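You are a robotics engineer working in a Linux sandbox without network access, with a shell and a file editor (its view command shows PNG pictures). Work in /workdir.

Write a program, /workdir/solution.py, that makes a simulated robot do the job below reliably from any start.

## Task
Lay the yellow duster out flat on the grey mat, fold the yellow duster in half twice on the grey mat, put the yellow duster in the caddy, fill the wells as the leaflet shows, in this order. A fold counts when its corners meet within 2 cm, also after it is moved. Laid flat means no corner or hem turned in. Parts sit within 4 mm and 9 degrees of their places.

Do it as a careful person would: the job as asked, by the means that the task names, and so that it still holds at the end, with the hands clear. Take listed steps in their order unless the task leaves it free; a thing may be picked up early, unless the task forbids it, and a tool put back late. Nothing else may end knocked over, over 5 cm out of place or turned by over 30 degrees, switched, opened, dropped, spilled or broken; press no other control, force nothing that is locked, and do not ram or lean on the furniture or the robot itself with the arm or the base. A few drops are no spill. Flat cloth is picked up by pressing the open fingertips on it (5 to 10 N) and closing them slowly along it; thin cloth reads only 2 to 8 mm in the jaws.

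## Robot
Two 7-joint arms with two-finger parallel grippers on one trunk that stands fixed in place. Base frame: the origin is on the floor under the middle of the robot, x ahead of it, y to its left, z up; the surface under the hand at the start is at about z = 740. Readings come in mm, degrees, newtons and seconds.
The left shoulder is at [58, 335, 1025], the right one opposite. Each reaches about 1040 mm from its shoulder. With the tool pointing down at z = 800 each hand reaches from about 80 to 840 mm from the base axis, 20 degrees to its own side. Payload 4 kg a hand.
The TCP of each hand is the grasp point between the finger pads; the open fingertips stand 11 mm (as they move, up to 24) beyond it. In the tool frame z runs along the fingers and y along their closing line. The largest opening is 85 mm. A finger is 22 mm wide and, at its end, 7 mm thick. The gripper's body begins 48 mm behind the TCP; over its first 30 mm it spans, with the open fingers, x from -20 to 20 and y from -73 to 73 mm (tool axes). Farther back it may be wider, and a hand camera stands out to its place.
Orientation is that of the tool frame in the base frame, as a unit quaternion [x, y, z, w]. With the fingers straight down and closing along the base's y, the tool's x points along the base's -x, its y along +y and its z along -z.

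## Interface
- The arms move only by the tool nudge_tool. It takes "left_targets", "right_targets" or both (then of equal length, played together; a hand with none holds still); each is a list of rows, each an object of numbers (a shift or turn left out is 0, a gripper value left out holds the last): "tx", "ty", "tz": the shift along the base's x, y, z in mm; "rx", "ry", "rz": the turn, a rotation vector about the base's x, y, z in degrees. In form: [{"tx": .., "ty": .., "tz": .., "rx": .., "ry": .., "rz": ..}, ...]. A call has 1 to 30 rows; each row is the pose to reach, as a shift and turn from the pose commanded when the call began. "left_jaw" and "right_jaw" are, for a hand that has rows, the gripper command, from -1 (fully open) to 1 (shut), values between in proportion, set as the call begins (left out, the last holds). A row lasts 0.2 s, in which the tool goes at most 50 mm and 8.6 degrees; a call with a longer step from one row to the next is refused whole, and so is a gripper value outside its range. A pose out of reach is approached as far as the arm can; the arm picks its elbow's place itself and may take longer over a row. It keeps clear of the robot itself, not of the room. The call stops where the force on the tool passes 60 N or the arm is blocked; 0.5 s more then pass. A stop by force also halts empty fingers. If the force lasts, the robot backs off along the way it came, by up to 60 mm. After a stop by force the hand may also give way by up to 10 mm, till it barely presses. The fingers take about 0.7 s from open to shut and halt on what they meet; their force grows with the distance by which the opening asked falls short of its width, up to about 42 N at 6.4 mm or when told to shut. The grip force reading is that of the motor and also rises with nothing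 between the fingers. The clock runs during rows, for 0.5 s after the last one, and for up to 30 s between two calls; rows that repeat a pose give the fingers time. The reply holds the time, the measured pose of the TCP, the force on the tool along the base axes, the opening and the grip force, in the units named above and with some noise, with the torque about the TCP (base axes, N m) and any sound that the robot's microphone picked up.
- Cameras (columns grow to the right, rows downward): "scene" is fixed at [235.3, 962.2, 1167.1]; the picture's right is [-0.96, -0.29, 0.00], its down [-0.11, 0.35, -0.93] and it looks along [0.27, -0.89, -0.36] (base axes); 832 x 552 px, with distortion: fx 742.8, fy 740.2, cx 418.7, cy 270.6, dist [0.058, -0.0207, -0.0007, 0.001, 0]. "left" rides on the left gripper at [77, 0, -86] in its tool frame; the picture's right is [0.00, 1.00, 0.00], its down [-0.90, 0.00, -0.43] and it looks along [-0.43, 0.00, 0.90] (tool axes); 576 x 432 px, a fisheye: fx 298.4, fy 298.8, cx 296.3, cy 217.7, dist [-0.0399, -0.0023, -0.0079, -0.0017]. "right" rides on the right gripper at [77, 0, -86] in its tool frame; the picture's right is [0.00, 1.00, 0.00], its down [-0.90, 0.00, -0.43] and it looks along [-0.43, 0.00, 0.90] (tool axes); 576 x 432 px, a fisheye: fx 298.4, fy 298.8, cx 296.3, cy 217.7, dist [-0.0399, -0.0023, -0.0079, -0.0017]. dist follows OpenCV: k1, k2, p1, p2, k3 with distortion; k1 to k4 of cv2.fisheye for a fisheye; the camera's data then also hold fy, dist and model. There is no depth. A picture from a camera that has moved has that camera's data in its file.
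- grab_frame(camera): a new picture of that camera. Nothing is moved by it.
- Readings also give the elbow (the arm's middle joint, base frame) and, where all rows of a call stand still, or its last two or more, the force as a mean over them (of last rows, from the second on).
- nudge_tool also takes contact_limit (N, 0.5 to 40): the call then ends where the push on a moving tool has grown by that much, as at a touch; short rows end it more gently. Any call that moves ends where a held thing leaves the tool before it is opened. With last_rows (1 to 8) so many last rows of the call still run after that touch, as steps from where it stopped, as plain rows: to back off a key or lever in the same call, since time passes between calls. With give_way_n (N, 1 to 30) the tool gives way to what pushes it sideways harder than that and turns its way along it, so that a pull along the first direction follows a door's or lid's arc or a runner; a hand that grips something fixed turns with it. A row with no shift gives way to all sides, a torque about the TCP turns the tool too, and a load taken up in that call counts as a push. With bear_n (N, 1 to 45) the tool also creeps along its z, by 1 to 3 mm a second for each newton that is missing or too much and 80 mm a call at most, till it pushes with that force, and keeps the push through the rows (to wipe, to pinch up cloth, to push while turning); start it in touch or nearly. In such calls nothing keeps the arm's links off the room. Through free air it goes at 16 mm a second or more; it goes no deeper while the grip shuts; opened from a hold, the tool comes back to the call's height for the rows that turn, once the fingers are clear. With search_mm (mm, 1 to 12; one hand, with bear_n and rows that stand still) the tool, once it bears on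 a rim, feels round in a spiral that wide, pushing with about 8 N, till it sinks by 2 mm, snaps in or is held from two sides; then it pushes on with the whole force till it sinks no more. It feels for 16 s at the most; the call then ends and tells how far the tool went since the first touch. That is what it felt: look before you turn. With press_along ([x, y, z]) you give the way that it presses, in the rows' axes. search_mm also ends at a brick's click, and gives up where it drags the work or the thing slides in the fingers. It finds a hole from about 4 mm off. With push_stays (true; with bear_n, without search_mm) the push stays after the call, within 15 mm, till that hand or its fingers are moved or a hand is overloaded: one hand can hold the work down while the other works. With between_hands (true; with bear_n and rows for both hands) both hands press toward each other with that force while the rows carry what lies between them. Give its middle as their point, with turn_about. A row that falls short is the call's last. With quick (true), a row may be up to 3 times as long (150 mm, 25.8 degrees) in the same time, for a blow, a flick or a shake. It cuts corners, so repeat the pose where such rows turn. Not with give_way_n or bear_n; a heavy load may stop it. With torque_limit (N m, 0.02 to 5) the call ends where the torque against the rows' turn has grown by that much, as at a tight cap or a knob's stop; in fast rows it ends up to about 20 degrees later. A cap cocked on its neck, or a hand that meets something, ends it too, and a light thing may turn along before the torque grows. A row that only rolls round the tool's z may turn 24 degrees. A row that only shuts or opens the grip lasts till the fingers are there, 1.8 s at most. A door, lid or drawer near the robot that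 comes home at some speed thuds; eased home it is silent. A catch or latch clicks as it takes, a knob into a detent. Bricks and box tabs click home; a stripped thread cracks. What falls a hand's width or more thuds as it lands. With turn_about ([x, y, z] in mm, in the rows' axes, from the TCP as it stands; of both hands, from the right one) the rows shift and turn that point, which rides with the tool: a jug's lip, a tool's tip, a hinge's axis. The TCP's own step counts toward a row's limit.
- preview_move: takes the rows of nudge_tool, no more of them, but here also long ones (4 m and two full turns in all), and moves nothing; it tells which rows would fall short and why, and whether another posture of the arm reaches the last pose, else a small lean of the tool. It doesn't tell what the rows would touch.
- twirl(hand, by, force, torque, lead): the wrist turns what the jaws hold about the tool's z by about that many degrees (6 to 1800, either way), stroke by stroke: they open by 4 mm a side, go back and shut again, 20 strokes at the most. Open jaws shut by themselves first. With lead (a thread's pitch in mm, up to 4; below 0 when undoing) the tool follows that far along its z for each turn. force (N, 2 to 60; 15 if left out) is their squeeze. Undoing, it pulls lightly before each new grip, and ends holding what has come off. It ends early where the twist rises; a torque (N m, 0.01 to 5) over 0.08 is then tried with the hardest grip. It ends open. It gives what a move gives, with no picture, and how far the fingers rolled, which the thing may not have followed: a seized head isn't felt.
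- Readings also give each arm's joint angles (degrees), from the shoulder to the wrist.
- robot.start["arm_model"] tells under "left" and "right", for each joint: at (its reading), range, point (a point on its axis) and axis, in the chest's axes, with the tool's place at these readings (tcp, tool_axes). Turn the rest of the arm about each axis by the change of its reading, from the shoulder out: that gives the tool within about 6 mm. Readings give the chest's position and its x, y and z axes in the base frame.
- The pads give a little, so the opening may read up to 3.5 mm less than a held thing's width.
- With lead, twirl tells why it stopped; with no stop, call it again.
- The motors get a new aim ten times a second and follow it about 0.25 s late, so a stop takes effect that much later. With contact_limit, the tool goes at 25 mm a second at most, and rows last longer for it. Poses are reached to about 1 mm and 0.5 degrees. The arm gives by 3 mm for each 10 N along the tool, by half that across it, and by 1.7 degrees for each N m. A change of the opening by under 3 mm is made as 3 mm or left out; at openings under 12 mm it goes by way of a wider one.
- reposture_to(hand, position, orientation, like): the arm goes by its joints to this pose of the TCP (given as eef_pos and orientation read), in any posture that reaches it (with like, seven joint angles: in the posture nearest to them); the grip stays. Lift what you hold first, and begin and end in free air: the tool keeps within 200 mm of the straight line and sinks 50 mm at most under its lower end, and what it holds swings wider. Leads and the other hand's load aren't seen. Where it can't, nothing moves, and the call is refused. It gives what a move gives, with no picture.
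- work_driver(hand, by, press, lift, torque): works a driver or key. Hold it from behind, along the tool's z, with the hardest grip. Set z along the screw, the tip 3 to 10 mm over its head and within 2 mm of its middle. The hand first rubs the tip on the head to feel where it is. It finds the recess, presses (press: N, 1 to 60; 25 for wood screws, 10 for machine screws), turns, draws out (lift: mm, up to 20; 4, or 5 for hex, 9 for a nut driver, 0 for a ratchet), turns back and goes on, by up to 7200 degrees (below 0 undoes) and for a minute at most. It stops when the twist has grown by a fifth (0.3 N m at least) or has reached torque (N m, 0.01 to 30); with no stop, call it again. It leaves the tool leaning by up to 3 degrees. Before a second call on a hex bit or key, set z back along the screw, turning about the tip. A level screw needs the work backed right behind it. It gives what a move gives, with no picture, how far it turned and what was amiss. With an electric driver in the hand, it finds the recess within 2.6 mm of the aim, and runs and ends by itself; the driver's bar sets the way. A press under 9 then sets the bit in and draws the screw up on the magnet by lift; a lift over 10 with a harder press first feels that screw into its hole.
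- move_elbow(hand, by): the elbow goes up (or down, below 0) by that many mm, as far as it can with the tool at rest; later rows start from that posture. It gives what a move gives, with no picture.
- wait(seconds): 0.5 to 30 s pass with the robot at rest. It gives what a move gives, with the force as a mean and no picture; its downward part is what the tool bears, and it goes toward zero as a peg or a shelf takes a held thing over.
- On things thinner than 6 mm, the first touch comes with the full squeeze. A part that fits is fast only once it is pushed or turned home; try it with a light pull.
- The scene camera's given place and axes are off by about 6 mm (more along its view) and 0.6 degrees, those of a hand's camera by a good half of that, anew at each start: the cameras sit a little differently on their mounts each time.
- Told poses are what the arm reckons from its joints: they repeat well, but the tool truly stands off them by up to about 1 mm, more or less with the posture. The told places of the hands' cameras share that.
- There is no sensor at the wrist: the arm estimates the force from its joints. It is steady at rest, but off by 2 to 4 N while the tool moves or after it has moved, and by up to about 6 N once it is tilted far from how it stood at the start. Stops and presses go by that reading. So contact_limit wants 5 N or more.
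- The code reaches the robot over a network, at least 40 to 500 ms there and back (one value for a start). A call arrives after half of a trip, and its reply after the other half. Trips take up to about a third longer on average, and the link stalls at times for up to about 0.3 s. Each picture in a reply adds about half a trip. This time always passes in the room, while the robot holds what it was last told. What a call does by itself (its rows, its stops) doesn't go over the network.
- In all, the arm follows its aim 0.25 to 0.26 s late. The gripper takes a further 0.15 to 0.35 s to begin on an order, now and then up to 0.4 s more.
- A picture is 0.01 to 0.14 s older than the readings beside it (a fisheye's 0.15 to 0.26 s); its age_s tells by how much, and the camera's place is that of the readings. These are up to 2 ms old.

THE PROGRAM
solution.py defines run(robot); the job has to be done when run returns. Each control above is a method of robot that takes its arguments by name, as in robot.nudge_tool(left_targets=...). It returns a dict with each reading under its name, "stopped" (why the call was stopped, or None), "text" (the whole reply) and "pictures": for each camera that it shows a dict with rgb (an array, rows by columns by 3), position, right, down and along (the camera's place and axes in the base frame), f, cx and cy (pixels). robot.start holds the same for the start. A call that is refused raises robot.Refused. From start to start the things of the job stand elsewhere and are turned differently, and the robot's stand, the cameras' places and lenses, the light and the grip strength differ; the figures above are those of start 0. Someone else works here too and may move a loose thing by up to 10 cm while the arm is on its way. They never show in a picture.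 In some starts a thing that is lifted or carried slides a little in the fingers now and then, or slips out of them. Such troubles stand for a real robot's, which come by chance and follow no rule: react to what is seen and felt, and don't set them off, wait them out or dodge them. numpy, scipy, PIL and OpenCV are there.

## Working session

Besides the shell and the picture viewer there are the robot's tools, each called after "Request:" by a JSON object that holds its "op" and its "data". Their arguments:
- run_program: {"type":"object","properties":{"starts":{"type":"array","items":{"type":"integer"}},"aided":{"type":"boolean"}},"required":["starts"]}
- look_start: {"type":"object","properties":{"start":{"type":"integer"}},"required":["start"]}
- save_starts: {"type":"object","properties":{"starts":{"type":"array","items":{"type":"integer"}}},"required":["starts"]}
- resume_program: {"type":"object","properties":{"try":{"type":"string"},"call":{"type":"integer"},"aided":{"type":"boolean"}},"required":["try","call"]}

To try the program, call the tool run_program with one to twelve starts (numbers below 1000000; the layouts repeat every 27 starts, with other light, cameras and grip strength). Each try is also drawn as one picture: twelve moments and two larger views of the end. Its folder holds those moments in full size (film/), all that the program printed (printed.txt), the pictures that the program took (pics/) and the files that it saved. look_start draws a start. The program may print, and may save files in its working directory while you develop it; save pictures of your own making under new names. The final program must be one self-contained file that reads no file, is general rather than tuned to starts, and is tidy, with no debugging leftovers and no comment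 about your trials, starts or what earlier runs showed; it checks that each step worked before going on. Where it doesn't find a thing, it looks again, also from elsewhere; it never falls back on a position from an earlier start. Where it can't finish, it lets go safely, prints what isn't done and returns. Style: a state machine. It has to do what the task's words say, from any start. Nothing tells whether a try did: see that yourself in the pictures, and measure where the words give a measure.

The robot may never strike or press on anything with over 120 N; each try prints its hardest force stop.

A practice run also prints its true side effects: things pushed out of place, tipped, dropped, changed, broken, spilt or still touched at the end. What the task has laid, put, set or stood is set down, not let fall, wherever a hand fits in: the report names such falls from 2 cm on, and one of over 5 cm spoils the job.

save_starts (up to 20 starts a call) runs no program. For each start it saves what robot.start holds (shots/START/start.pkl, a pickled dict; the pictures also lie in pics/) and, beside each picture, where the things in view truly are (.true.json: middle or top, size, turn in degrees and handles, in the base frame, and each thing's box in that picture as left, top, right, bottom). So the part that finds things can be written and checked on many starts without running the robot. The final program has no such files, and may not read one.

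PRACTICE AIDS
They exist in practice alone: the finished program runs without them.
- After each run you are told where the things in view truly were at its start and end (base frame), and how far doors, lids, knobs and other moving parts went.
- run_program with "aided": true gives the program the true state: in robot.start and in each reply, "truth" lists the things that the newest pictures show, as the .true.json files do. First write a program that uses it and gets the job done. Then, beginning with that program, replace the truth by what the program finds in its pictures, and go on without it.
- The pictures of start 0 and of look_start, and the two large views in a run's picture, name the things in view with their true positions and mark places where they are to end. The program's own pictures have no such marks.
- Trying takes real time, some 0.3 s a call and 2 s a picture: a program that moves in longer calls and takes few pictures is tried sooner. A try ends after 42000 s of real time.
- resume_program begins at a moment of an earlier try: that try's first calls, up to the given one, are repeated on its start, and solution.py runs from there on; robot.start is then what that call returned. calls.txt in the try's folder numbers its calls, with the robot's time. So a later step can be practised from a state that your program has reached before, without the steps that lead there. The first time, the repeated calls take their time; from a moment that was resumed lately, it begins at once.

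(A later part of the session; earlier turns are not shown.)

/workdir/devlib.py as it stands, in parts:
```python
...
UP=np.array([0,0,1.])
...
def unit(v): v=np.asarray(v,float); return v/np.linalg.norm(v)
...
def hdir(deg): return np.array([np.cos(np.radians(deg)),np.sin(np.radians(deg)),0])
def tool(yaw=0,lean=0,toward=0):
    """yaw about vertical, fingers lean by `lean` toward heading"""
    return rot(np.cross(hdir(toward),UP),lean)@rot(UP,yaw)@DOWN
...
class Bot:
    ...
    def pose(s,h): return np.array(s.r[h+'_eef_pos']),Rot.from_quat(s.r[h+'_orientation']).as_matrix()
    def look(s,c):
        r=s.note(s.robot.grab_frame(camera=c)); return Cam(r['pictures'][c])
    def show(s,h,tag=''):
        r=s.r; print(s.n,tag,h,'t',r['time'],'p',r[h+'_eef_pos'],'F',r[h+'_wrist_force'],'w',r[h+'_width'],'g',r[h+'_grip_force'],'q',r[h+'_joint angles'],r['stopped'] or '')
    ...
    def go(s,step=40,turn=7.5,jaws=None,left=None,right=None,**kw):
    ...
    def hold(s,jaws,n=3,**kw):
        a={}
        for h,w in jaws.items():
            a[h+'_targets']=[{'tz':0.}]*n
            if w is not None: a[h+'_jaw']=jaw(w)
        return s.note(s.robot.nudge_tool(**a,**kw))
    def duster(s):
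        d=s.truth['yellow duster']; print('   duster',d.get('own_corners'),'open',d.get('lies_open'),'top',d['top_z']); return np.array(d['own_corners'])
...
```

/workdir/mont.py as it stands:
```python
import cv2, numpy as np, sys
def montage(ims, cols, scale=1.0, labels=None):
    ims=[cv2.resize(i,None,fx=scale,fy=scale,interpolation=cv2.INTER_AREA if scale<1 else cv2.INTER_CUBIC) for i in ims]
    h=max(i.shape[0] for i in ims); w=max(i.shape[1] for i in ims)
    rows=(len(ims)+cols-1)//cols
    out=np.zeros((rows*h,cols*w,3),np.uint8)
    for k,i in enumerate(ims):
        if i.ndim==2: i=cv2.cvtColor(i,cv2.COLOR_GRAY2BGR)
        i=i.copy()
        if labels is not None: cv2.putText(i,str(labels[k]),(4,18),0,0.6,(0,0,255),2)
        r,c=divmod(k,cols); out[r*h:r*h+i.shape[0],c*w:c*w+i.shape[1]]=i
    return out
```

```bash
cd /workdir; cat >> devlib.py <<'E'
def heading(v): return np.degrees(np.arctan2(v[1],v[0]))
def wrap(a,lo=-180): return (a-lo)%360+lo
def pinch(b,goals,w0=25,F=7,**kw):
    """goals: hand -> (tip point on surface, R)"""
    def at(dz): return {h:(g-R[:,2]*23+UP*dz,R) for h,(g,R) in goals.items()}
    a,c=at(40),at(9)
    b.go(**{h:[a[h],c[h]] for h in goals},jaws={h:w0 for h in goals})
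    b.hold({h:None for h in goals},4,bear_n=F,press_along=[0,0,-1])
    for h in goals: b.show(h,'bear')
    b.hold({h:0 for h in goals},2,bear_n=F,press_along=[0,0,-1])
    for h in goals: b.show(h,'close')
E
cat > solution.py <<'E'
import sys; sys.path.insert(0,'/workdir')
from devlib import *
def run(robot):
    b=Bot(robot)
    C=b.duster(); M=np.array(b.truth['grey mat']['centre'])
    e=unit((C[1]-C[2])*[1,1,0]); th=heading(e); n=np.cross(e,UP)
    R=tool(th-135)
    g=C[2]+19*e+19*n; g[2]=741
    b.go(right=(g+[0,0,200],R),left=([M[0]-80,M[1]+150,1030],tool(0,10,-90)))
    pinch(b,{'right':(g,R)})
    b.look('right')
    p,_=b.pose('right')
    t=np.array([M[0]-230,M[1]+30,805])
    b.go(right=[(p+[0,0,25],R),((p+t)/2*[1,1,0]+[0,0,805],R)],left=[([M[0]-80,M[1]+200,1030],tool(0,10,-90))]*2,step=20); b.show('right','drag')
    b.look('right'); b.look('left'); b.duster()
    b.go(right=(t,R),left=([M[0]-20,M[1]+230,1030],tool(0,10,-90)),step=20); b.show('right','drag')
    b.look('right'); b.look('left'); b.look('scene'); b.duster()
E
```

```text
(no output)
```

Request:
{"op": "run_program", "data": {"starts": [1,10,14,11], "aided": true}}

```text
start 1: the program ran to its end; ended at 17 s after 12 calls; force stops 0; side effects: none; picture: runs/007_start1/film.png
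truly, at the start (base frame, mm): yellow duster middle [610.0, -315.0, 741.0], its own corners [[812.0, -406.0, 741.0], [704.0, -124.0, 742.0], [419.0, -227.0, 741.0], [527.0, -496.0, 724.0]], 100% lying open; grey mat top [445.0, -8.0, 744.0], turned -94.0 degrees; caddy top [381.0, 320.0, 746.0], turned -90.0 degrees; caddy middle [430.0, 320.0, 755.0], turned -90.0 degrees; silver paint bottle middle [367.0, 637.0, 755.0], turned 178.0 degrees; gold paint bottle middle [548.0, 549.0, 783.0], turned -95.0 degrees; black paint bottle middle [460.0, 585.0, 783.0], turned 9.0 degrees; white glue bottle middle [543.0, 485.0, 792.0], turned -95.0 degrees; red paint dauber middle [366.0, 445.0, 766.0], turned -9.0 degrees; blue paint dauber middle [396.0, 503.0, 776.0], turned 39.0 degrees; green paint dauber middle [268.0, 599.0, 751.0], turned 86.0 degrees; orange paint dauber middle [386.0, 562.0, 776.0], turned -119.0 degrees; grey mat middle [445.0, -8.0, 742.0], turned -94.0 degrees; bottle board middle [441.0, 526.0, 743.0], turned -95.0 degrees
truly, at the end (base frame, mm): yellow duster middle [610.0, -315.0, 741.0], its own corners [[812.0, -406.0, 741.0], [704.0, -124.0, 742.0], [419.0, -227.0, 741.0], [527.0, -496.0, 724.0]], 100% lying open; grey mat top [445.0, -8.0, 744.0], turned -94.0 degrees; caddy top [381.0, 320.0, 746.0], turned -90.0 degrees; caddy middle [430.0, 320.0, 755.0], turned -90.0 degrees; silver paint bottle middle [367.0, 637.0, 755.0], turned 178.0 degrees; gold paint bottle middle [548.0, 549.0, 783.0], turned -95.0 degrees; black paint bottle middle [460.0, 585.0, 783.0], turned 9.0 degrees; white glue bottle middle [543.0, 485.0, 792.0], turned -95.0 degrees; red paint dauber middle [366.0, 445.0, 766.0], turned -9.0 degrees; blue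 paint dauber middle [396.0, 503.0, 776.0], turned 39.0 degrees; green paint dauber middle [268.0, 599.0, 751.0], turned 86.0 degrees; orange paint dauber middle [386.0, 562.0, 776.0], turned -119.0 degrees; grey mat middle [445.0, -8.0, 742.0], turned -94.0 degrees; caddy leaflet middle [762.0, 305.0, 873.0], turned -89.0 degrees; bottle board middle [441.0, 526.0, 743.0], turned -95.0 degrees
   duster [[812.0, -406.0, 741.0], [704.0, -124.0, 742.0], [419.0, -227.0, 741.0], [527.0, -496.0, 724.0]] open 1.0 top 746.0
3 bear right t 8.4 p [443.7, -238.7, 769.0] F [0.2, -1.3, 2.2] w 25.2 g 0.0 q [16.4, 37.1, 4.6, 116.5, -6.2, 26.6, 57.5] 
4 close right t 9.8 p [443.5, -238.7, 766.5] F [0.1, -1.5, 2.8] w 0.0 g 26.4 q [16.4, 37.5, 4.5, 116.6, -6.2, 26.2, 57.5] 
6 drag right t 13.7 p [329.3, -108.7, 805.8] F [-0.3, 0.2, 1.9] w 0.0 g 25.8 q [44.2, 28.7, 6.6, 123.7, -6.6, 27.9, 32.2] 
   duster [[812.0, -406.0, 741.0], [704.0, -124.0, 742.0], [419.0, -227.0, 741.0], [527.0, -496.0, 724.0]] open 1.0 top 746.0
9 drag right t 16.3 p [214.6, 21.9, 804.9] F [-1.2, 0.9, 0.7] w 0.0 g 25.9 q [73.3, 31.8, 9.6, 117.1, -9.1, 32.0, 7.4] 
   duster [[812.0, -406.0, 741.0], [704.0, -124.0, 742.0], [419.0, -227.0, 741.0], [527.0, -496.0, 724.0]] open 1.0 top 746.0

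start 10: the program ran to its end; ended at 17 s after 12 calls; force stops 0; side effects: none; picture: runs/007_start10/film.png
truly, at the start (base frame, mm): yellow duster middle [681.0, -390.0, 741.0], its own corners [[900.0, -426.0, 741.0], [719.0, -183.0, 742.0], [473.0, -359.0, 741.0], [657.0, -496.0, 749.0]], 100% lying open; grey mat top [497.0, -66.0, 744.0], turned -87.0 degrees; caddy top [411.0, 263.0, 746.0], turned -96.0 degrees; caddy middle [460.0, 258.0, 755.0], turned -96.0 degrees; silver paint bottle middle [453.0, 573.0, 755.0], turned -3.0 degrees; gold paint bottle middle [533.0, 435.0, 783.0], turned -100.0 degrees; black paint bottle middle [560.0, 504.0, 783.0], turned -108.0 degrees; white glue bottle middle [701.0, 447.0, 757.0], turned -94.0 degrees; red paint dauber middle [385.0, 460.0, 776.0], turned -145.0 degrees; blue paint dauber middle [322.0, 512.0, 770.0], turned -168.0 degrees; green paint dauber middle [361.0, 417.0, 776.0], turned -72.0 degrees; orange paint dauber middle [383.0, 521.0, 776.0], turned 82.0 degrees; bottle board middle [480.0, 470.0, 743.0], turned -90.0 degrees; grey mat middle [497.0, -66.0, 742.0], turned -87.0 degrees
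truly, at the end (base frame, mm): yellow duster middle [673.0, -390.0, 741.0], its own corners [[892.0, -425.0, 741.0], [711.0, -182.0, 743.0], [478.0, -359.0, 741.0], [650.0, -496.0, 749.0]], 99% lying open; grey mat top [497.0, -66.0, 744.0], turned -87.0 degrees; caddy top [411.0, 263.0, 746.0], turned -96.0 degrees; caddy middle [460.0, 258.0, 755.0], turned -96.0 degrees; silver paint bottle middle [453.0, 573.0, 755.0], turned -3.0 degrees; gold paint bottle middle [533.0, 435.0, 783.0], turned -100.0 degrees; black paint bottle middle [560.0, 504.0, 783.0], turned -108.0 degrees; white glue bottle middle [701.0, 447.0, 757.0], turned -94.0 degrees; red paint dauber middle [385.0, 460.0, 776.0], turned -145.0 degrees; blue paint dauber middle [322.0, 512.0, 770.0], turned -168.0 degrees; green paint dauber middle [361.0, 417.0, 776.0], turned -72.0 degrees; orange paint dauber middle [383.0, 521.0, 776.0], turned 82.0 degrees; grey mat middle [497.0, -66.0, 742.0], turned -87.0 degrees; caddy leaflet middle [819.0, 188.0, 873.0], turned -84.0 degrees; bottle board middle [480.0, 470.0, 743.0], turned -90.0 degrees
   duster [[900.0, -426.0, 741.0], [719.0, -183.0, 742.0], [473.0, -359.0, 741.0], [657.0, -496.0, 749.0]] open 1.0 top 751.0
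3 bear right t 6.7 p [500.1, -363.4, 765.3] F [-0.8, 0.2, 5.5] w 24.8 g 0.1 q [-7.9, 41.4, -5.1, 106.9, 6.5, 32.2, 79.1] 
4 close right t 8.9 p [500.0, -363.2, 765.2] F [-0.4, 0.1, 8.1] w 0.0 g 12.8 q [-8.0, 41.3, -5.2, 107.1, 6.6, 31.9, 79.1] 
6 drag right t 12.9 p [382.7, -199.9, 803.0] F [0.6, -0.5, 0.6] w 0.0 g 11.8 q [18.0, 29.4, -4.8, 123.5, 4.8, 27.4, 54.3] 
   duster [[892.0, -425.0, 741.0], [711.0, -182.0, 743.0], [478.0, -359.0, 741.0], [650.0, -496.0, 749.0]] open 0.99 top 751.0
9 drag right t 16.4 p [267.2, -35.7, 804.5] F [1.4, 0.3, 0.9] w 0.0 g 12.0 q [54.0, 29.8, -0.7, 121.5, 0.6, 28.6, 25.5] 
   duster [[892.0, -425.0, 741.0], [711.0, -182.0, 743.0], [478.0, -359.0, 741.0], [650.0, -496.0, 749.0]] open 0.99 top 751.0

start 14: the program ran to its end; ended at 15 s after 12 calls; force stops 0; side effects: none; picture: runs/007_start14/film.png
truly, at the start (base frame, mm): yellow duster middle [827.0, -425.0, 741.0], its own corners [[1011.0, -545.0, 741.0], [949.0, -252.0, 742.0], [652.0, -308.0, 741.0], [714.0, -597.0, 732.0]], 100% lying open; grey mat top [641.0, -110.0, 744.0], turned -87.0 degrees; caddy top [577.0, 206.0, 746.0], turned -90.0 degrees; caddy middle [626.0, 207.0, 755.0], turned -90.0 degrees; silver paint bottle middle [556.0, 330.0, 773.0], turned 21.0 degrees; gold paint bottle middle [720.0, 382.0, 783.0], turned -38.0 degrees; black paint bottle middle [487.0, 478.0, 783.0], turned 78.0 degrees; white glue bottle middle [847.0, 419.0, 757.0], turned 83.0 degrees; red paint dauber middle [684.0, 515.0, 751.0], turned 179.0 degrees; blue paint dauber middle [531.0, 432.0, 776.0], turned -104.0 degrees; green paint dauber middle [641.0, 515.0, 751.0], turned 1.0 degrees; orange paint dauber middle [612.0, 366.0, 776.0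], turned -115.0 degrees; grey mat middle [641.0, -110.0, 742.0], turned -87.0 degrees; bottle board middle [630.0, 420.0, 743.0], turned -90.0 degrees
truly, at the end (base frame, mm): yellow duster middle [827.0, -425.0, 741.0], its own corners [[1011.0, -545.0, 741.0], [949.0, -252.0, 742.0], [652.0, -308.0, 741.0], [714.0, -597.0, 732.0]], 100% lying open; grey mat top [641.0, -110.0, 744.0], turned -87.0 degrees; caddy top [577.0, 206.0, 746.0], turned -90.0 degrees; caddy middle [626.0, 207.0, 755.0], turned -90.0 degrees; silver paint bottle middle [556.0, 330.0, 773.0], turned 21.0 degrees; gold paint bottle middle [720.0, 382.0, 783.0], turned -38.0 degrees; black paint bottle middle [487.0, 478.0, 783.0], turned 78.0 degrees; white glue bottle middle [847.0, 419.0, 757.0], turned 83.0 degrees; red paint dauber middle [684.0, 515.0, 751.0], turned 179.0 degrees; blue paint dauber middle [531.0, 432.0, 776.0], turned -104.0 degrees; green paint dauber middle [641.0, 515.0, 751.0], turned 1.0 degrees; orange paint dauber middle [612.0, 366.0, 776.0], turned -115.0 degrees; grey mat middle [641.0, -110.0, 742.0], turned -87.0 degrees; bottle board middle [630.0, 420.0, 743.0], turned -90.0 degrees; caddy leaflet middle [976.0, 243.0, 873.0], turned -97.0 degrees
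   duster [[1011.0, -545.0, 741.0], [949.0, -252.0, 742.0], [652.0, -308.0, 741.0], [714.0, -597.0, 732.0]] open 1.0 top 747.0
3 bear right t 7.2 p [674.7, -323.2, 766.9] F [0.0, 2.5, 2.1] w 24.8 g 0.1 q [0.0, 57.5, -1.1, 66.3, 1.2, 56.5, 54.4] 
4 close right t 8.6 p [674.7, -323.1, 765.7] F [0.1, 2.3, 2.5] w 0.0 g 22.8 q [0.0, 57.6, -1.1, 66.3, 1.2, 56.4, 54.4] 
6 drag right t 11.7 p [542.7, -201.9, 804.6] F [-0.4, 0.2, 0.6] w 0.0 g 22.9 q [14.0, 41.6, -1.3, 94.2, 1.4, 44.0, 39.7] 
   duster [[1011.0, -545.0, 741.0], [949.0, -252.0, 742.0], [652.0, -308.0, 741.0], [714.0, -597.0, 732.0]] open 1.0 top 747.0
9 drag right t 14.2 p [411.4, -79.5, 805.1] F [0.8, 0.8, 0.5] w 0.0 g 22.5 q [35.1, 35.4, -0.5, 108.1, 0.9, 36.2, 19.4] 
   duster [[1011.0, -545.0, 741.0], [949.0, -252.0, 742.0], [652.0, -308.0, 741.0], [714.0, -597.0, 732.0]] open 1.0 top 747.0

start 11: the program ran to its end; ended at 18 s after 12 calls; force stops 0; side effects: none; picture: runs/007_start11/film.png
truly, at the start (base frame, mm): yellow duster middle [735.0, -456.0, 741.0], its own corners [[940.0, -536.0, 741.0], [815.0, -261.0, 742.0], [538.0, -385.0, 741.0], [680.0, -540.0, 749.0]], 98% lying open; grey mat top [595.0, -100.0, 744.0], turned -86.0 degrees; caddy top [531.0, 220.0, 746.0], turned -90.0 degrees; caddy middle [580.0, 220.0, 755.0], turned -90.0 degrees; silver paint bottle middle [399.0, 395.0, 755.0], turned -94.0 degrees; gold paint bottle middle [690.0, 477.0, 783.0], turned -159.0 degrees; black paint bottle middle [715.0, 368.0, 783.0], turned -123.0 degrees; white glue bottle middle [648.0, 558.0, 757.0], turned -7.0 degrees; red paint dauber middle [423.0, 445.0, 770.0], turned -60.0 degrees; blue paint dauber middle [628.0, 443.0, 776.0], turned 170.0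 degrees; green paint dauber middle [520.0, 338.0, 769.0], turned 103.0 degrees; orange paint dauber middle [580.0, 337.0, 770.0], turned 56.0 degrees; grey mat middle [595.0, -100.0, 742.0], turned -86.0 degrees; bottle board middle [595.0, 422.0, 743.0], turned -93.0 degrees
truly, at the end (base frame, mm): yellow duster middle [727.0, -453.0, 741.0], its own corners [[933.0, -532.0, 741.0], [806.0, -259.0, 742.0], [544.0, -388.0, 741.0], [671.0, -537.0, 748.0]], 97% lying open; grey mat top [595.0, -100.0, 744.0], turned -86.0 degrees; caddy top [531.0, 220.0, 746.0], turned -90.0 degrees; caddy middle [580.0, 220.0, 755.0], turned -90.0 degrees; silver paint bottle middle [399.0, 395.0, 755.0], turned -94.0 degrees; gold paint bottle middle [690.0, 477.0, 783.0], turned -159.0 degrees; black paint bottle middle [715.0, 368.0, 783.0], turned -123.0 degrees; white glue bottle middle [648.0, 558.0, 757.0], turned -7.0 degrees; red paint dauber middle [423.0, 445.0, 770.0], turned -60.0 degrees; blue paint dauber middle [628.0, 443.0, 776.0], turned 170.0 degrees; green paint dauber middle [520.0, 338.0, 769.0], turned 103.0 degrees; orange paint dauber middle [580.0, 337.0, 770.0], turned 56.0 degrees; grey mat middle [595.0, -100.0, 742.0], turned -86.0 degrees; caddy leaflet middle [908.0, 171.0, 873.0], turned -87.0 degrees; bottle board middle [595.0, 422.0, 743.0], turned -93.0 degrees
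   duster [[940.0, -536.0, 741.0], [815.0, -261.0, 742.0], [538.0, -385.0, 741.0], [680.0, -540.0, 749.0]] open 0.98 top 754.0
3 bear right t 7.1 p [563.3, -394.3, 765.0] F [-2.1, 0.1, 7.7] w 24.9 g 0.9 q [-11.2, 46.7, -5.9, 93.4, 6.5, 40.1, 71.7] 
4 close right t 9.6 p [564.4, -394.3, 765.0] F [-0.4, 0.2, 6.6] w 0.0 g 31.5 q [-11.1, 46.6, -5.8, 93.5, 6.4, 39.8, 71.2] 
6 drag right t 13.4 p [463.2, -232.3, 801.3] F [0.9, 0.7, -1.1] w 0.0 g 31.2 q [9.4, 35.0, -5.6, 111.0, 5.6, 34.5, 50.8] 
   duster [[933.0, -532.0, 741.0], [806.0, -259.0, 742.0], [544.0, -388.0, 741.0], [671.0, -537.0, 748.0]] open 0.97 top 755.0
9 drag right t 17.0 p [365.0, -70.3, 805.2] F [-0.4, 0.1, -0.9] w 0.0 g 31.1 q [37.1, 33.2, -4.3, 113.7, 4.1, 33.4, 24.8] 
   duster [[933.0, -532.0, 741.0], [806.0, -259.0, 742.0], [544.0, -388.0, 741.0], [671.0, -537.0, 748.0]] open 0.97 top 755.0
```

```bash
cd /workdir; python3 -c "
from mont import *
import glob
fs=[sorted(glob.glob(f'runs/007_start{s}/pics/00[1-9]_right.png'))[0] for s in (1,10,14,11)]
cv2.imwrite('v/a.png',montage([cv2.imread(f)[120:330,170:430] for f in fs],4,1.8,fs))"
```

```text
(no output)
```

View /workdir/v/a.png

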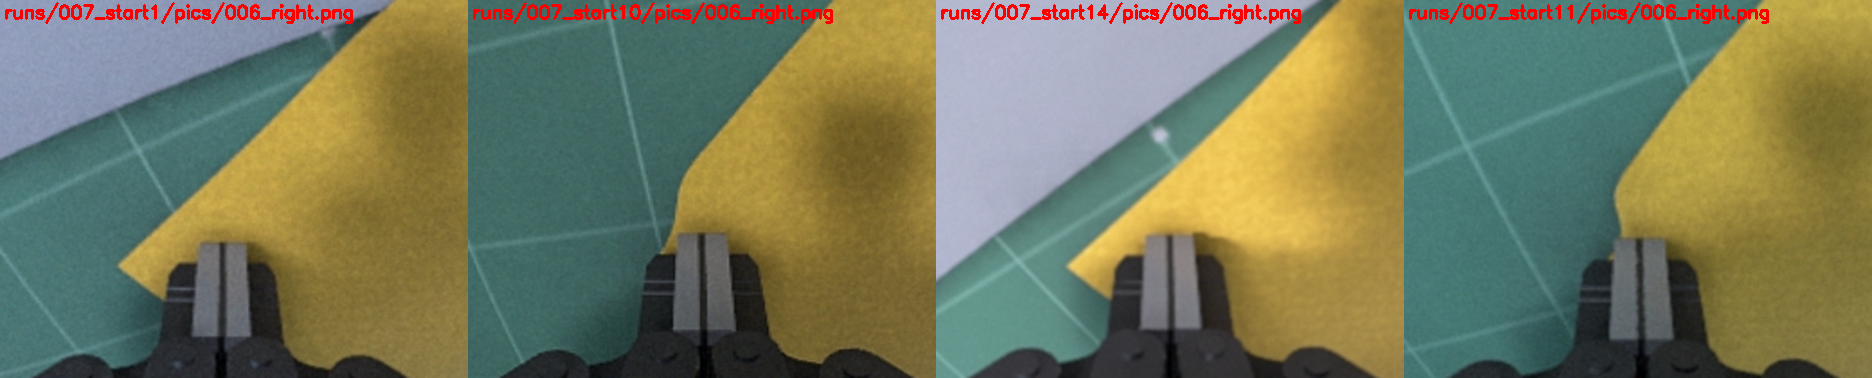

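```bash
cd /workdir; cat >> devlib.py <<'E'
def tiplen(w): return np.interp(w,[0,25,35,45,60,85],[24.2,24,23.1,22,18.8,11])
def press(b,hands,F=7):
    for k in range(4):
        b.hold({h:None for h in hands},3,bear_n=F,press_along=[0,0,-1])
        if all(b.r[h+'_wrist_force'][2]>F-2.5 for h in hands): break
def pinch(b,goals,w0=35,F=7,**kw):
    def at(dz): return {h:(g-R[:,2]*tiplen(w0)+UP*dz,R) for h,(g,R) in goals.items()}
    a,c=at(40),at(2)
    b.go(**{h:[a[h],c[h]] for h in goals},jaws={h:w0 for h in goals})
    press(b,goals,F)
    for h in goals: b.show(h,'bear')
    b.hold({h:0 for h in goals},2,bear_n=F,press_along=[0,0,-1])
    for h in goals: b.show(h,'close')
E
cat > solution.py <<'E'
import sys; sys.path.insert(0,'/workdir')
from devlib import *
def run(robot):
    b=Bot(robot)
    C=b.duster(); M=np.array(b.truth['grey mat']['centre'])
    for w0,d,F in [(40,35,7),(35,30,7),(32,28,9),(40,28,7),(50,35,7),(45,20,7)]:
        e=unit((C[1]-C[2])*[1,1,0]); th=heading(e); n=np.cross(e,UP)
        R=tool(th-135)
        g=C[2]+d*unit(e+n); g[2]=741
        print('TEST',w0,d,F)
        b.go(right=(g+[0,0,80],R))
        pinch(b,{'right':(g,R)},w0,F)
        p,_=b.pose('right')
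        b.go(right=(p+[0,0,20],R),step=10); b.show('right','lift')
        b.look('right'); b.duster()
        b.go(right=(p+[0,0,1]-10*unit(e+n),R),step=10)
        press(b,['right'],6)
        b.hold({'right':w0},2,bear_n=6,press_along=[0,0,-1]); b.show('right','open')
        b.go(right=(p+[0,0,50],R),step=20)
        b.look('right'); C=b.duster()
E
cat > pr.sh <<'E'
#!/bin/bash
# compact print of a run
sed -e 's/ q \[.*//' -e 's/\.0\([],]\)/\1/g' runs/$1*/printed.txt | cut -c1-${2:-140}
E
chmod +x pr.sh
```

```text
(no output)
```

Request:
{"op": "run_program", "data": {"starts": [10], "aided": true}}

```text
start 10: the program ran to its end; ended at 96 s after 66 calls; force stops 0; side effects: none; picture: runs/008_start10/film.png
truly, at the start (base frame, mm): yellow duster middle [681.0, -390.0, 741.0], its own corners [[900.0, -426.0, 741.0], [719.0, -183.0, 742.0], [473.0, -359.0, 741.0], [657.0, -496.0, 749.0]], 100% lying open; grey mat top [497.0, -66.0, 744.0], turned -87.0 degrees; caddy top [411.0, 263.0, 746.0], turned -96.0 degrees; caddy middle [460.0, 258.0, 755.0], turned -96.0 degrees; silver paint bottle middle [453.0, 573.0, 755.0], turned -3.0 degrees; gold paint bottle middle [533.0, 435.0, 783.0], turned -100.0 degrees; black paint bottle middle [560.0, 504.0, 783.0], turned -108.0 degrees; white glue bottle middle [701.0, 447.0, 757.0], turned -94.0 degrees; red paint dauber middle [385.0, 460.0, 776.0], turned -145.0 degrees; blue paint dauber middle [322.0, 512.0, 770.0], turned -168.0 degrees; green paint dauber middle [361.0, 417.0, 776.0], turned -72.0 degrees; orange paint dauber middle [383.0, 521.0, 776.0], turned 82.0 degrees; bottle board middle [480.0, 470.0, 743.0], turned -90.0 degrees; grey mat middle [497.0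, -66.0, 742.0], turned -87.0 degrees
truly, at the end (base frame, mm): yellow duster middle [578.0, -377.0, 742.0], its own corners [[796.0, -413.0, 741.0], [615.0, -175.0, 746.0], [396.0, -338.0, 741.0], [556.0, -481.0, 749.0]], 95% lying open; grey mat top [497.0, -66.0, 744.0], turned -87.0 degrees; caddy top [411.0, 263.0, 746.0], turned -96.0 degrees; caddy middle [460.0, 258.0, 755.0], turned -96.0 degrees; silver paint bottle middle [453.0, 573.0, 755.0], turned -3.0 degrees; gold paint bottle middle [533.0, 435.0, 783.0], turned -100.0 degrees; black paint bottle middle [560.0, 504.0, 783.0], turned -108.0 degrees; white glue bottle middle [701.0, 447.0, 757.0], turned -94.0 degrees; red paint dauber middle [385.0, 460.0, 776.0], turned -145.0 degrees; blue paint dauber middle [322.0, 512.0, 770.0], turned -168.0 degrees; green paint dauber middle [361.0, 417.0, 776.0], turned -72.0 degrees; orange paint dauber middle [383.0, 521.0, 776.0], turned 82.0 degrees; grey mat middle [497.0, -66.0, 742.0], turned -87.0 degrees; bottle board middle [480.0, 470.0, 743.0], turned -90.0 degrees
.7] F [1.0, 0.4, 5.9] w 32.8 g 0.1 q [-7.8, 38.8, -5.2, 114.2, 7.5, 27.1, 77.3] 
   duster [[860.0, -423.0, 741.0], [680.0, -179.0, 746.0], [434.0, -354.0, 741.0], [618.0, -492.0, 749.0]] open 1.0 top 752.0
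TEST 40 28 7
36 bear right t 49.1 p [462.8, -358.8, 763.7] F [-0.3, 1.8, 9.1] w 40.7 g 0.9 q [-8.4, 38.9, -5.8, 114.6, 8.3, 26.9, 76.7] 
37 close right t 55.0 p [462.5, -358.9, 765.4] F [-0.4, 1.6, 6.8] w 1.4 g 3.9 q [-8.5, 38.6, -6.0, 114.6, 8.4, 27.0, 76.8] 
38 lift right t 56.1 p [462.1, -358.6, 781.8] F [0.5, 0.9, -0.3] w 1.4 g 2.6 q [-9.1, 36.6, -6.8, 113.8, 8.0, 30.4, 77.2] 
   duster [[846.0, -421.0, 741.0], [666.0, -178.0, 746.0], [439.0, -341.0, 746.0], [605.0, -491.0, 749.0]] open 0.98 top 764.0
42 open right t 60.5 p [452.5, -357.4, 763.8] F [-0.3, 0.9, 4.9] w 40.3 g 0.5 q [-8.5, 38.2, -6.0, 116.5, 8.7, 25.6, 76.2] 
   duster [[838.0, -421.0, 741.0], [659.0, -178.0, 746.0], [415.0, -345.0, 741.0], [597.0, -489.0, 749.0]] open 1.0 top 752.0
TEST 50 35 7
47 bear right t 65.8 p [449.5, -351.1, 761.9] F [-1.5, 0.4, 8.6] w 51.1 g 1.5 q [-7.8, 38.4, -6.3, 116.8, 9.1, 25.5, 74.1] 
48 close right t 71.7 p [450.0, -351.3, 765.3] F [-0.5, 1.4, 7.0] w 2.9 g 5.1 q [-7.9, 37.8, -6.4, 117.1, 9.1, 25.5, 74.0] 
49 lift right t 72.8 p [448.8, -351.0, 783.1] F [-0.6, 0.7, 0.6] w 2.5 g 3.8 q [-8.4, 35.3, -7.1, 116.7, 8.7, 28.5, 74.2] 
   duster [[813.0, -417.0, 741.0], [636.0, -174.0, 746.0], [449.0, -350.0, 749.0], [571.0, -483.0, 749.0]] open 0.95 top 780.0
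53 open right t 77.1 p [440.7, -349.7, 762.3] F [0.1, 0.1, 1.9] w 50.0 g 0.0 q [-7.4, 37.7, -6.2, 118.6, 9.6, 24.4, 73.2] 
   duster [[807.0, -415.0, 741.0], [632.0, -173.0, 746.0], [441.0, -351.0, 741.0], [566.0, -482.0, 749.0]] open 0.96 top 754.0
TEST 45 20 7
58 bear right t 82.4 p [461.7, -351.7, 763.4] F [-0.6, 0.0, 5.5] w 45.4 g 0.1 q [-10.1, 39.1, -9.3, 114.7, 12.4, 27.2, 79.6] 
59 close right t 88.3 p [460.9, -351.7, 765.6] F [-1.5, 0.5, 6.6] w 3.6 g 2.4 q [-10.0, 38.7, -9.3, 115.1, 12.5, 26.8, 79.4] 
60 lift right t 89.9 p [461.4, -351.7, 782.4] F [-0.4, 1.4, -0.7] w 1.4 g 19.3 q [-10.4, 36.7, -10.2, 114.0, 12.2, 30.5, 79.9] 
   duster [[796.0, -413.0, 741.0], [620.0, -175.0, 746.0], [422.0, -344.0, 741.0], [556.0, -480.0, 749.0]] open 0.92 top 766.0
64 open right t 94.4 p [450.7, -350.7, 764.1] F [0.5, 0.4, 0.2] w 44.6 g 0.1 q [-9.7, 38.3, -9.1, 116.7, 12.9, 26.0, 78.5] 
   duster [[796.0, -413.0, 741.0], [615.0, -175.0, 746.0], [396.0, -338.0, 741.0], [556.0, -481.0, 749.0]] open 0.95 top 757.0
```

```bash
cd /workdir; ./pr.sh 008 | head -24; python3 -c "
from mont import *
import glob
fs=sorted(glob.glob(f'runs/008*/pics/*_right.png'))[1:]
cv2.imwrite('v/a.png',montage([cv2.imread(f)[90:330,150:450] for f in fs],6,1.05,[f[-13:] for f in fs]))"
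```

```text
   duster [[900, -426, 741], [719, -183, 742], [473, -359, 741], [657, -496, 749]] open 1.0 top 751.0
TEST 40 35 7
3 bear right t 6.0 p [507.4, -364, 763.9] F [0.1, 0, 7.9] w 40.3 g 0.9
4 close right t 8.5 p [507, -363.6, 765.3] F [-0.7, 1.1, 6.7] w 0.0 g 11.7
5 lift right t 9.5 p [507.1, -364, 781.7] F [1, 0.5, 0.4] w 0.0 g 11.4
   duster [[888, -424, 741], [707, -183, 743], [479, -360, 741], [646, -495, 749]] open 0.99 top 751.0
9 open right t 13.9 p [497.5, -362.1, 763.8] F [0.7, 0.9, 4.7] w 40.0 g 0.0
   duster [[887, -424, 741], [707, -182, 743], [460, -357, 741], [646, -496, 749]] open 1.0 top 751.0
TEST 35 30 7
14 bear right t 19.2 p [490, -361.8, 764.3] F [-1.6, 0.1, 7.5] w 35.3 g 0.1
15 close right t 21.7 p [490.9, -361.5, 765.1] F [-1.1, -0.6, 5.9] w 0.0 g 15.3
16 lift right t 22.8 p [489.7, -361.6, 782.4] F [-1, -0.3, 0] w 0.0 g 15.2
   duster [[875, -423, 741], [694, -181, 743], [464, -358, 741], [634, -494, 749]] open 1.0 top 752.0
20 open right t 27.0 p [481.4, -359.7, 764.2] F [0.8, -0.2, 5.1] w 35.3 g 0.1
   duster [[873, -423, 741], [692, -181, 742], [446, -355, 741], [633, -494, 749]] open 1.0 top 751.0
TEST 32 28 9
25 bear right t 32.4 p [474, -359.7, 764.7] F [-2, -0.1, 8.7] w 32.4 g 0.7
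26 close right t 38.3 p [473.9, -359.9, 765.4] F [-1.2, 0.5, 8.9] w 1.4 g 2.1
27 lift right t 39.4 p [472.7, -360.5, 781.2] F [-0.1, 0.5, 0.9] w 0.4 g 0.1
   duster [[860, -423, 741], [680, -179, 746], [447, -356, 741], [618, -492, 749]] open 0.99 top 752.0
31 open right t 43.7 p [465.3, -358.3, 764.7] F [1, 0.4, 5.9] w 32.8 g 0.1
   duster [[860, -423, 741], [680, -179, 746], [434, -354, 741], [618, -492, 749]] open 1.0 top 752.0
TEST 40 28 7
36 bear right t 49.1 p [462.8, -358.8, 763.7] F [-0.3, 1.8, 9.1] w 40.7 g 0.9
```

View /workdir/v/a.png

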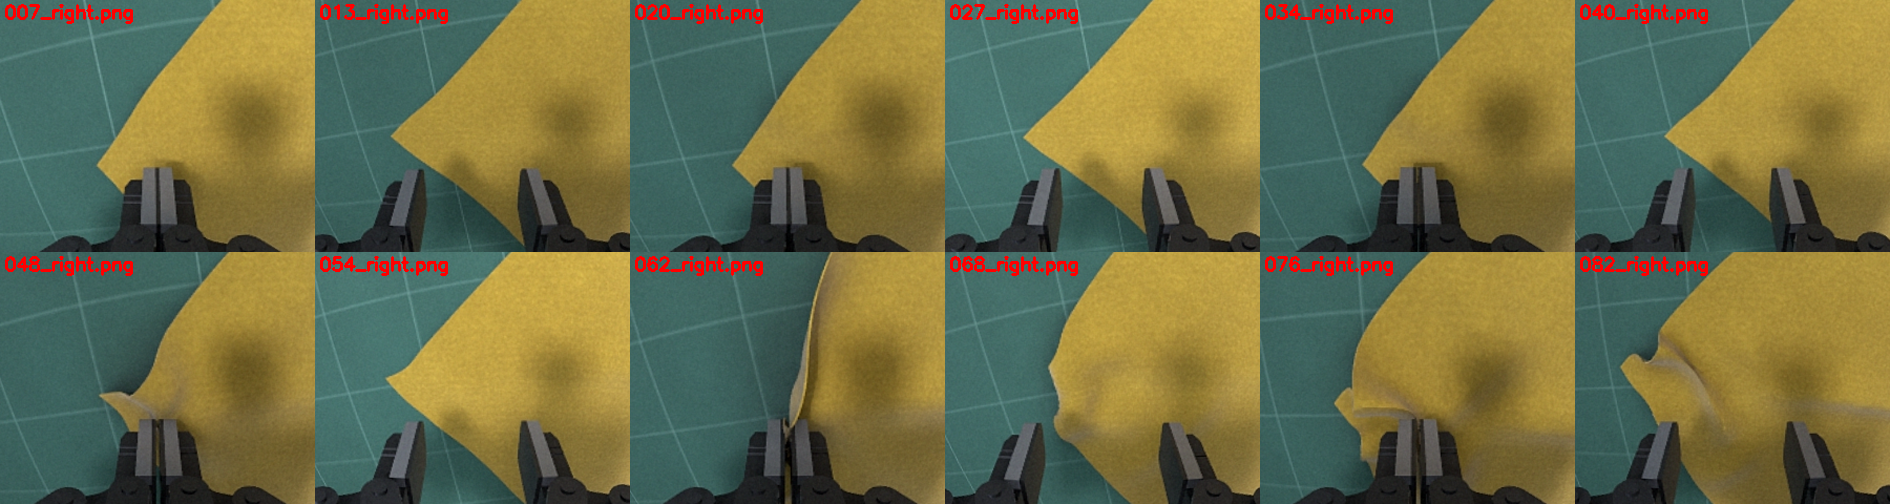

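```bash
cd /workdir; cat > solution.py <<'E'
import sys; sys.path.insert(0,'/workdir')
from devlib import *
def run(robot):
    b=Bot(robot)
    C=b.duster(); M=np.array(b.truth['grey mat']['centre'])
    e=unit((C[1]-C[2])*[1,1,0]); th=heading(e); n=np.cross(e,UP)
    R=tool(th-90)
    g=C[2]+32*e+18*n; g[2]=741
    b.go(right=(g+[0,0,200],R),left=([M[0]-80,M[1]+200,1050],tool(0,15,-90)))
    pinch(b,{'right':(g,R)},38,7)
    b.hold({'right':0},3); b.show('right','shut')
    b.look('right')
    p,_=b.pose('right')
    t=np.array([M[0]-150+13,M[1]+150-18,782]); R2=tool(-90)
    via=t+130*hdir(-40); 
    b.go(right=[(p+[0,0,14],R),(via,R2)],step=20); b.show('right','drag')
    b.look('right'); b.duster()
    b.go(right=(t,R2),left=([M[0]+20,M[1]+330,1030],tool(0,20,-90)),step=20); b.show('right','drag')
    b.look('right'); b.look('left'); b.duster()
    b.go(right=(t*[1,1,0]+[0,0,770],R2),step=10)
    press(b,['right'],6)
    b.hold({'right':40},2,bear_n=6,press_along=[0,0,-1]); b.show('right','open')
    b.go(right=[(t+[0,0,40],R2),([M[0]-50,M[1]-30,1030],tool(-10))],step=30)
    b.look('right'); b.duster()
E
```

```text
(no output)
```

Request:
{"op": "run_program", "data": {"starts": [10,11,19], "aided": true}}

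```text
start 10: the program ran to its end; ended at 28 s after 16 calls; force stops 0; side effects: none; picture: runs/009_start10/film.png
truly, at the start (base frame, mm): yellow duster middle [681.0, -390.0, 741.0], its own corners [[900.0, -426.0, 741.0], [719.0, -183.0, 742.0], [473.0, -359.0, 741.0], [657.0, -496.0, 749.0]], 100% lying open; grey mat top [497.0, -66.0, 744.0], turned -87.0 degrees; caddy top [411.0, 263.0, 746.0], turned -96.0 degrees; caddy middle [460.0, 258.0, 755.0], turned -96.0 degrees; silver paint bottle middle [453.0, 573.0, 755.0], turned -3.0 degrees; gold paint bottle middle [533.0, 435.0, 783.0], turned -100.0 degrees; black paint bottle middle [560.0, 504.0, 783.0], turned -108.0 degrees; white glue bottle middle [701.0, 447.0, 757.0], turned -94.0 degrees; red paint dauber middle [385.0, 460.0, 776.0], turned -145.0 degrees; blue paint dauber middle [322.0, 512.0, 770.0], turned -168.0 degrees; green paint dauber middle [361.0, 417.0, 776.0], turned -72.0 degrees; orange paint dauber middle [383.0, 521.0, 776.0], turned 82.0 degrees; bottle board middle [480.0, 470.0, 743.0], turned -90.0 degrees; grey mat middle [497.0, -66.0, 742.0], turned -87.0 degrees
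truly, at the end (base frame, mm): yellow duster middle [465.0, -74.0, 749.0], its own corners [[637.0, -203.0, 745.0], [563.0, -49.0, 745.0], [350.0, 80.0, 745.0], [401.0, -132.0, 750.0]], 64% lying open; grey mat top [497.0, -66.0, 744.0], turned -87.0 degrees; caddy top [411.0, 263.0, 746.0], turned -96.0 degrees; caddy middle [460.0, 258.0, 755.0], turned -96.0 degrees; silver paint bottle middle [453.0, 573.0, 755.0], turned -3.0 degrees; gold paint bottle middle [533.0, 435.0, 783.0], turned -100.0 degrees; black paint bottle middle [560.0, 504.0, 783.0], turned -108.0 degrees; white glue bottle middle [701.0, 447.0, 757.0], turned -94.0 degrees; red paint dauber middle [385.0, 460.0, 776.0], turned -145.0 degrees; blue paint dauber middle [322.0, 512.0, 770.0], turned -168.0 degrees; green paint dauber middle [361.0, 417.0, 776.0], turned -72.0 degrees; orange paint dauber middle [383.0, 521.0, 776.0], turned 82.0 degrees; grey mat middle [497.0, -66.0, 742.0], turned -87.0 degrees; bottle board middle [480.0, 470.0, 743.0], turned -90.0 degrees; caddy leaflet middle [819.0, 188.0, 873.0], turned -84.0 degrees
   duster [[900.0, -426.0, 741.0], [719.0, -183.0, 742.0], [473.0, -359.0, 741.0], [657.0, -496.0, 749.0]] open 1.0 top 751.0
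3 bear right t 5.4 p [509.7, -354.4, 764.1] F [-1.0, -0.4, 7.8] w 38.2 g 0.5 q [-10.5, 42.7, -10.6, 105.0, 12.6, 33.5, 117.6] 
4 close right t 11.2 p [510.1, -354.9, 765.6] F [-1.4, -0.4, 7.0] w 3.2 g 2.7 q [-10.4, 42.4, -10.5, 105.2, 12.8, 33.4, 117.4] 
5 shut right t 12.5 p [510.1, -354.9, 765.6] F [-1.3, -0.3, 7.0] w 3.2 g 3.2 q [-10.4, 42.4, -10.5, 105.2, 12.8, 33.4, 117.4] 
7 drag right t 17.3 p [459.0, -17.2, 779.1] F [0.2, -0.5, 1.0] w 2.2 g 19.2 q [38.8, 44.8, 1.4, 93.4, -1.4, 41.7, 53.4] 
   duster [[696.0, -325.0, 741.0], [645.0, -148.0, 746.0], [450.0, 0.0, 745.0], [472.0, -225.0, 749.0]] open 0.67 top 769.0
9 drag right t 20.1 p [360.2, 65.6, 782.3] F [0.4, -0.1, -0.3] w 2.2 g 19.7 q [54.7, 43.5, 3.1, 95.7, -3.2, 40.7, 40.2] 
   duster [[640.0, -205.0, 745.0], [565.0, -51.0, 745.0], [354.0, 81.0, 747.0], [404.0, -137.0, 750.0]] open 0.65 top 772.0
14 open right t 24.6 p [359.9, 66.4, 769.6] F [-0.3, -0.6, 1.7] w 40.0 g 0.1 q [54.3, 44.9, 2.7, 95.9, -3.4, 39.1, 40.2] 
   duster [[637.0, -203.0, 745.0], [563.0, -49.0, 745.0], [350.0, 80.0, 745.0], [401.0, -132.0, 750.0]] open 0.64 top 769.0

start 11: the program ran to its end; ended at 28 s after 16 calls; force stops 0; side effects: none; picture: runs/009_start11/film.png
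truly, at the start (base frame, mm): yellow duster middle [735.0, -456.0, 741.0], its own corners [[940.0, -536.0, 741.0], [815.0, -261.0, 742.0], [538.0, -385.0, 741.0], [680.0, -540.0, 749.0]], 98% lying open; grey mat top [595.0, -100.0, 744.0], turned -86.0 degrees; caddy top [531.0, 220.0, 746.0], turned -90.0 degrees; caddy middle [580.0, 220.0, 755.0], turned -90.0 degrees; silver paint bottle middle [399.0, 395.0, 755.0], turned -94.0 degrees; gold paint bottle middle [690.0, 477.0, 783.0], turned -159.0 degrees; black paint bottle middle [715.0, 368.0, 783.0], turned -123.0 degrees; white glue bottle middle [648.0, 558.0, 757.0], turned -7.0 degrees; red paint dauber middle [423.0, 445.0, 770.0], turned -60.0 degrees; blue paint dauber middle [628.0, 443.0, 776.0], turned 170.0 degrees; green paint dauber middle [520.0, 338.0, 769.0], turned 103.0 degrees; orange paint dauber middle [580.0, 337.0, 770.0], turned 56.0 degrees; grey mat middle [595.0, -100.0, 742.0], turned -86.0 degrees; bottle board middle [595.0, 422.0, 743.0], turned -93.0 degrees
truly, at the end (base frame, mm): yellow duster middle [550.0, -113.0, 749.0], its own corners [[700.0, -270.0, 746.0], [638.0, -130.0, 745.0], [428.0, 50.0, 745.0], [477.0, -149.0, 747.0]], 71% lying open; grey mat top [595.0, -100.0, 744.0], turned -86.0 degrees; caddy top [531.0, 220.0, 746.0], turned -90.0 degrees; caddy middle [580.0, 220.0, 755.0], turned -90.0 degrees; silver paint bottle middle [399.0, 395.0, 755.0], turned -94.0 degrees; gold paint bottle middle [690.0, 477.0, 783.0], turned -159.0 degrees; black paint bottle middle [715.0, 368.0, 783.0], turned -123.0 degrees; white glue bottle middle [648.0, 558.0, 757.0], turned -7.0 degrees; red paint dauber middle [423.0, 445.0, 770.0], turned -60.0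 degrees; blue paint dauber middle [628.0, 443.0, 776.0], turned 170.0 degrees; green paint dauber middle [520.0, 338.0, 769.0], turned 103.0 degrees; orange paint dauber middle [580.0, 337.0, 770.0], turned 56.0 degrees; grey mat middle [595.0, -100.0, 742.0], turned -86.0 degrees; bottle board middle [595.0, 422.0, 743.0], turned -93.0 degrees; caddy leaflet middle [908.0, 171.0, 873.0], turned -87.0 degrees
   duster [[940.0, -536.0, 741.0], [815.0, -261.0, 742.0], [538.0, -385.0, 741.0], [680.0, -540.0, 749.0]] open 0.98 top 754.0
3 bear right t 7.0 p [575.5, -389.6, 764.1] F [0.2, 0.8, 8.4] w 38.1 g 0.4 q [-14.8, 48.7, -13.5, 90.6, 15.1, 42.4, 108.6] 
4 close right t 9.6 p [575.0, -390.0, 765.3] F [-0.9, 0.6, 6.9] w 2.1 g 34.6 q [-14.8, 48.4, -13.4, 90.9, 15.2, 42.2, 108.5] 
5 shut right t 10.9 p [575.0, -390.0, 765.3] F [-0.9, 0.5, 6.9] w 2.1 g 34.3 q [-14.8, 48.4, -13.4, 90.9, 15.2, 42.2, 108.5] 
7 drag right t 15.7 p [557.1, -51.7, 777.4] F [2.3, -1.1, -1.8] w 2.1 g 35.2 q [26.1, 51.5, -5.3, 78.4, 5.1, 50.3, 57.3] 
   duster [[727.0, -399.0, 741.0], [705.0, -243.0, 744.0], [547.0, -33.0, 745.0], [533.0, -234.0, 748.0]] open 0.73 top 770.0
9 drag right t 19.3 p [458.1, 31.9, 781.9] F [2.1, -0.2, -0.2] w 2.1 g 34.5 q [39.4, 47.8, -4.8, 86.1, 4.9, 46.3, 44.1] 
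   duster [[701.0, -270.0, 746.0], [639.0, -132.0, 745.0], [450.0, 50.0, 747.0], [477.0, -152.0, 747.0]] open 0.7 top 772.0
14 open right t 24.3 p [457.6, 33.3, 767.7] F [0.7, -0.8, 5.0] w 39.9 g 0.0 q [39.4, 49.3, -4.9, 86.1, 5.0, 44.8, 43.9] 
   duster [[700.0, -270.0, 746.0], [638.0, -130.0, 745.0], [428.0, 50.0, 745.0], [477.0, -149.0, 747.0]] open 0.71 top 768.0

start 19: the program ran to its end; ended at 26 s after 16 calls; force stops 0; side effects: none; picture: runs/009_start19/film.png
truly, at the start (base frame, mm): yellow duster middle [697.0, -361.0, 740.0], its own corners [[893.0, -461.0, 741.0], [796.0, -174.0, 742.0], [508.0, -271.0, 741.0], [620.0, -462.0, 753.0]], 99% lying open; grey mat top [545.0, -10.0, 744.0], turned -91.0 degrees; caddy top [478.0, 308.0, 746.0], turned -91.0 degrees; caddy middle [527.0, 307.0, 755.0], turned -91.0 degrees; silver paint bottle middle [575.0, 460.0, 783.0], turned -141.0 degrees; gold paint bottle middle [688.0, 628.0, 755.0], turned -18.0 degrees; black paint bottle middle [490.0, 525.0, 783.0], turned 73.0 degrees; white glue bottle middle [737.0, 480.0, 757.0], turned 93.0 degrees; red paint dauber middle [538.0, 433.0, 751.0], turned 64.0 degrees; blue paint dauber middle [425.0, 527.0, 776.0], turned -22.0 degrees; green paint dauber middle [632.0, 546.0, 776.0], turned -180.0 degrees; orange paint dauber middle [345.0, 501.0, 751.0], turned -89.0 degrees; bottle board middle [530.0, 520.0, 743.0], turned -90.0 degrees; caddy leaflet middle [866.0, 366.0, 873.0], turned -96.0 degrees; grey mat middle [545.0, -10.0, 742.0], turned -91.0 degrees
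truly, at the end (base frame, mm): yellow duster middle [507.0, -20.0, 748.0], its own corners [[661.0, -172.0, 745.0], [584.0, -45.0, 745.0], [378.0, 137.0, 745.0], [421.0, -73.0, 754.0]], 77% lying open; grey mat top [545.0, -10.0, 744.0], turned -91.0 degrees; caddy top [478.0, 308.0, 746.0], turned -91.0 degrees; caddy middle [527.0, 307.0, 755.0], turned -91.0 degrees; silver paint bottle middle [575.0, 460.0, 783.0], turned -141.0 degrees; gold paint bottle middle [688.0, 628.0, 755.0], turned -18.0 degrees; black paint bottle middle [490.0, 525.0, 783.0], turned 73.0 degrees; white glue bottle middle [737.0, 480.0, 757.0], turned 93.0 degrees; red paint dauber middle [538.0, 433.0, 751.0], turned 64.0 degrees; blue paint dauber middle [425.0, 527.0, 776.0], turned -22.0 degrees; green paint dauber middle [632.0, 546.0, 776.0], turned -180.0 degrees; orange paint dauber middle [345.0, 501.0, 751.0], turned -89.0 degrees; grey mat middle [545.0, -10.0, 742.0], turned -91.0 degrees; bottle board middle [530.0, 520.0, 743.0], turned -90.0 degrees; caddy leaflet middle [866.0, 366.0, 873.0], turned -96.0 degrees
   duster [[893.0, -461.0, 741.0], [796.0, -174.0, 742.0], [508.0, -271.0, 741.0], [620.0, -462.0, 753.0]] open 0.99 top 753.0
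3 bear right t 6.1 p [544.3, -278.1, 763.8] F [-2.1, -1.7, 8.8] w 38.4 g 1.5 q [15.5, 45.2, 15.0, 98.5, -17.2, 38.4, 117.4] 
4 close right t 7.9 p [544.9, -277.7, 765.3] F [-1.9, 0.7, 6.5] w 1.9 g 37.5 q [15.4, 45.0, 14.9, 98.5, -17.2, 38.4, 117.5] 
5 shut right t 9.3 p [544.9, -277.7, 765.3] F [-2.0, 0.4, 6.3] w 1.9 g 37.8 q [15.4, 45.0, 14.9, 98.5, -17.2, 38.4, 117.5] 
7 drag right t 13.8 p [506.5, 37.5, 777.1] F [1.0, 0.1, -1.0] w 1.9 g 38.1 q [51.6, 53.9, 24.0, 76.5, -24.1, 55.0, 67.6] 
   duster [[695.0, -299.0, 741.0], [654.0, -152.0, 745.0], [496.0, 55.0, 745.0], [477.0, -160.0, 749.0]] open 0.79 top 767.0
9 drag right t 16.8 p [407.6, 123.3, 781.9] F [0.3, -0.1, -0.7] w 1.9 g 37.2 q [65.2, 52.4, 23.8, 78.8, -23.1, 53.5, 54.2] 
   duster [[661.0, -172.0, 745.0], [584.0, -45.0, 745.0], [401.0, 139.0, 748.0], [423.0, -79.0, 751.0]] open 0.75 top 772.0
14 open right t 21.6 p [409.5, 121.2, 767.7] F [0.3, -1.6, 4.6] w 40.0 g 0.1 q [64.4, 53.5, 23.0, 79.4, -23.6, 51.7, 54.4] 
   duster [[661.0, -172.0, 745.0], [584.0, -45.0, 745.0], [378.0, 137.0, 745.0], [421.0, -73.0, 754.0]] open 0.77 top 764.0
```

```bash
cd /workdir; python3 -c "
from mont import *
import glob
fs=[f for f in sorted(glob.glob(f'runs/009*/pics/*.png')) if '/000' not in f]
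cv2.imwrite('v/a.png',montage([cv2.imread(f) for f in fs],5,0.66,[f[9:16]+f[-13:] for f in fs]))"
```

```text
(no output)
```

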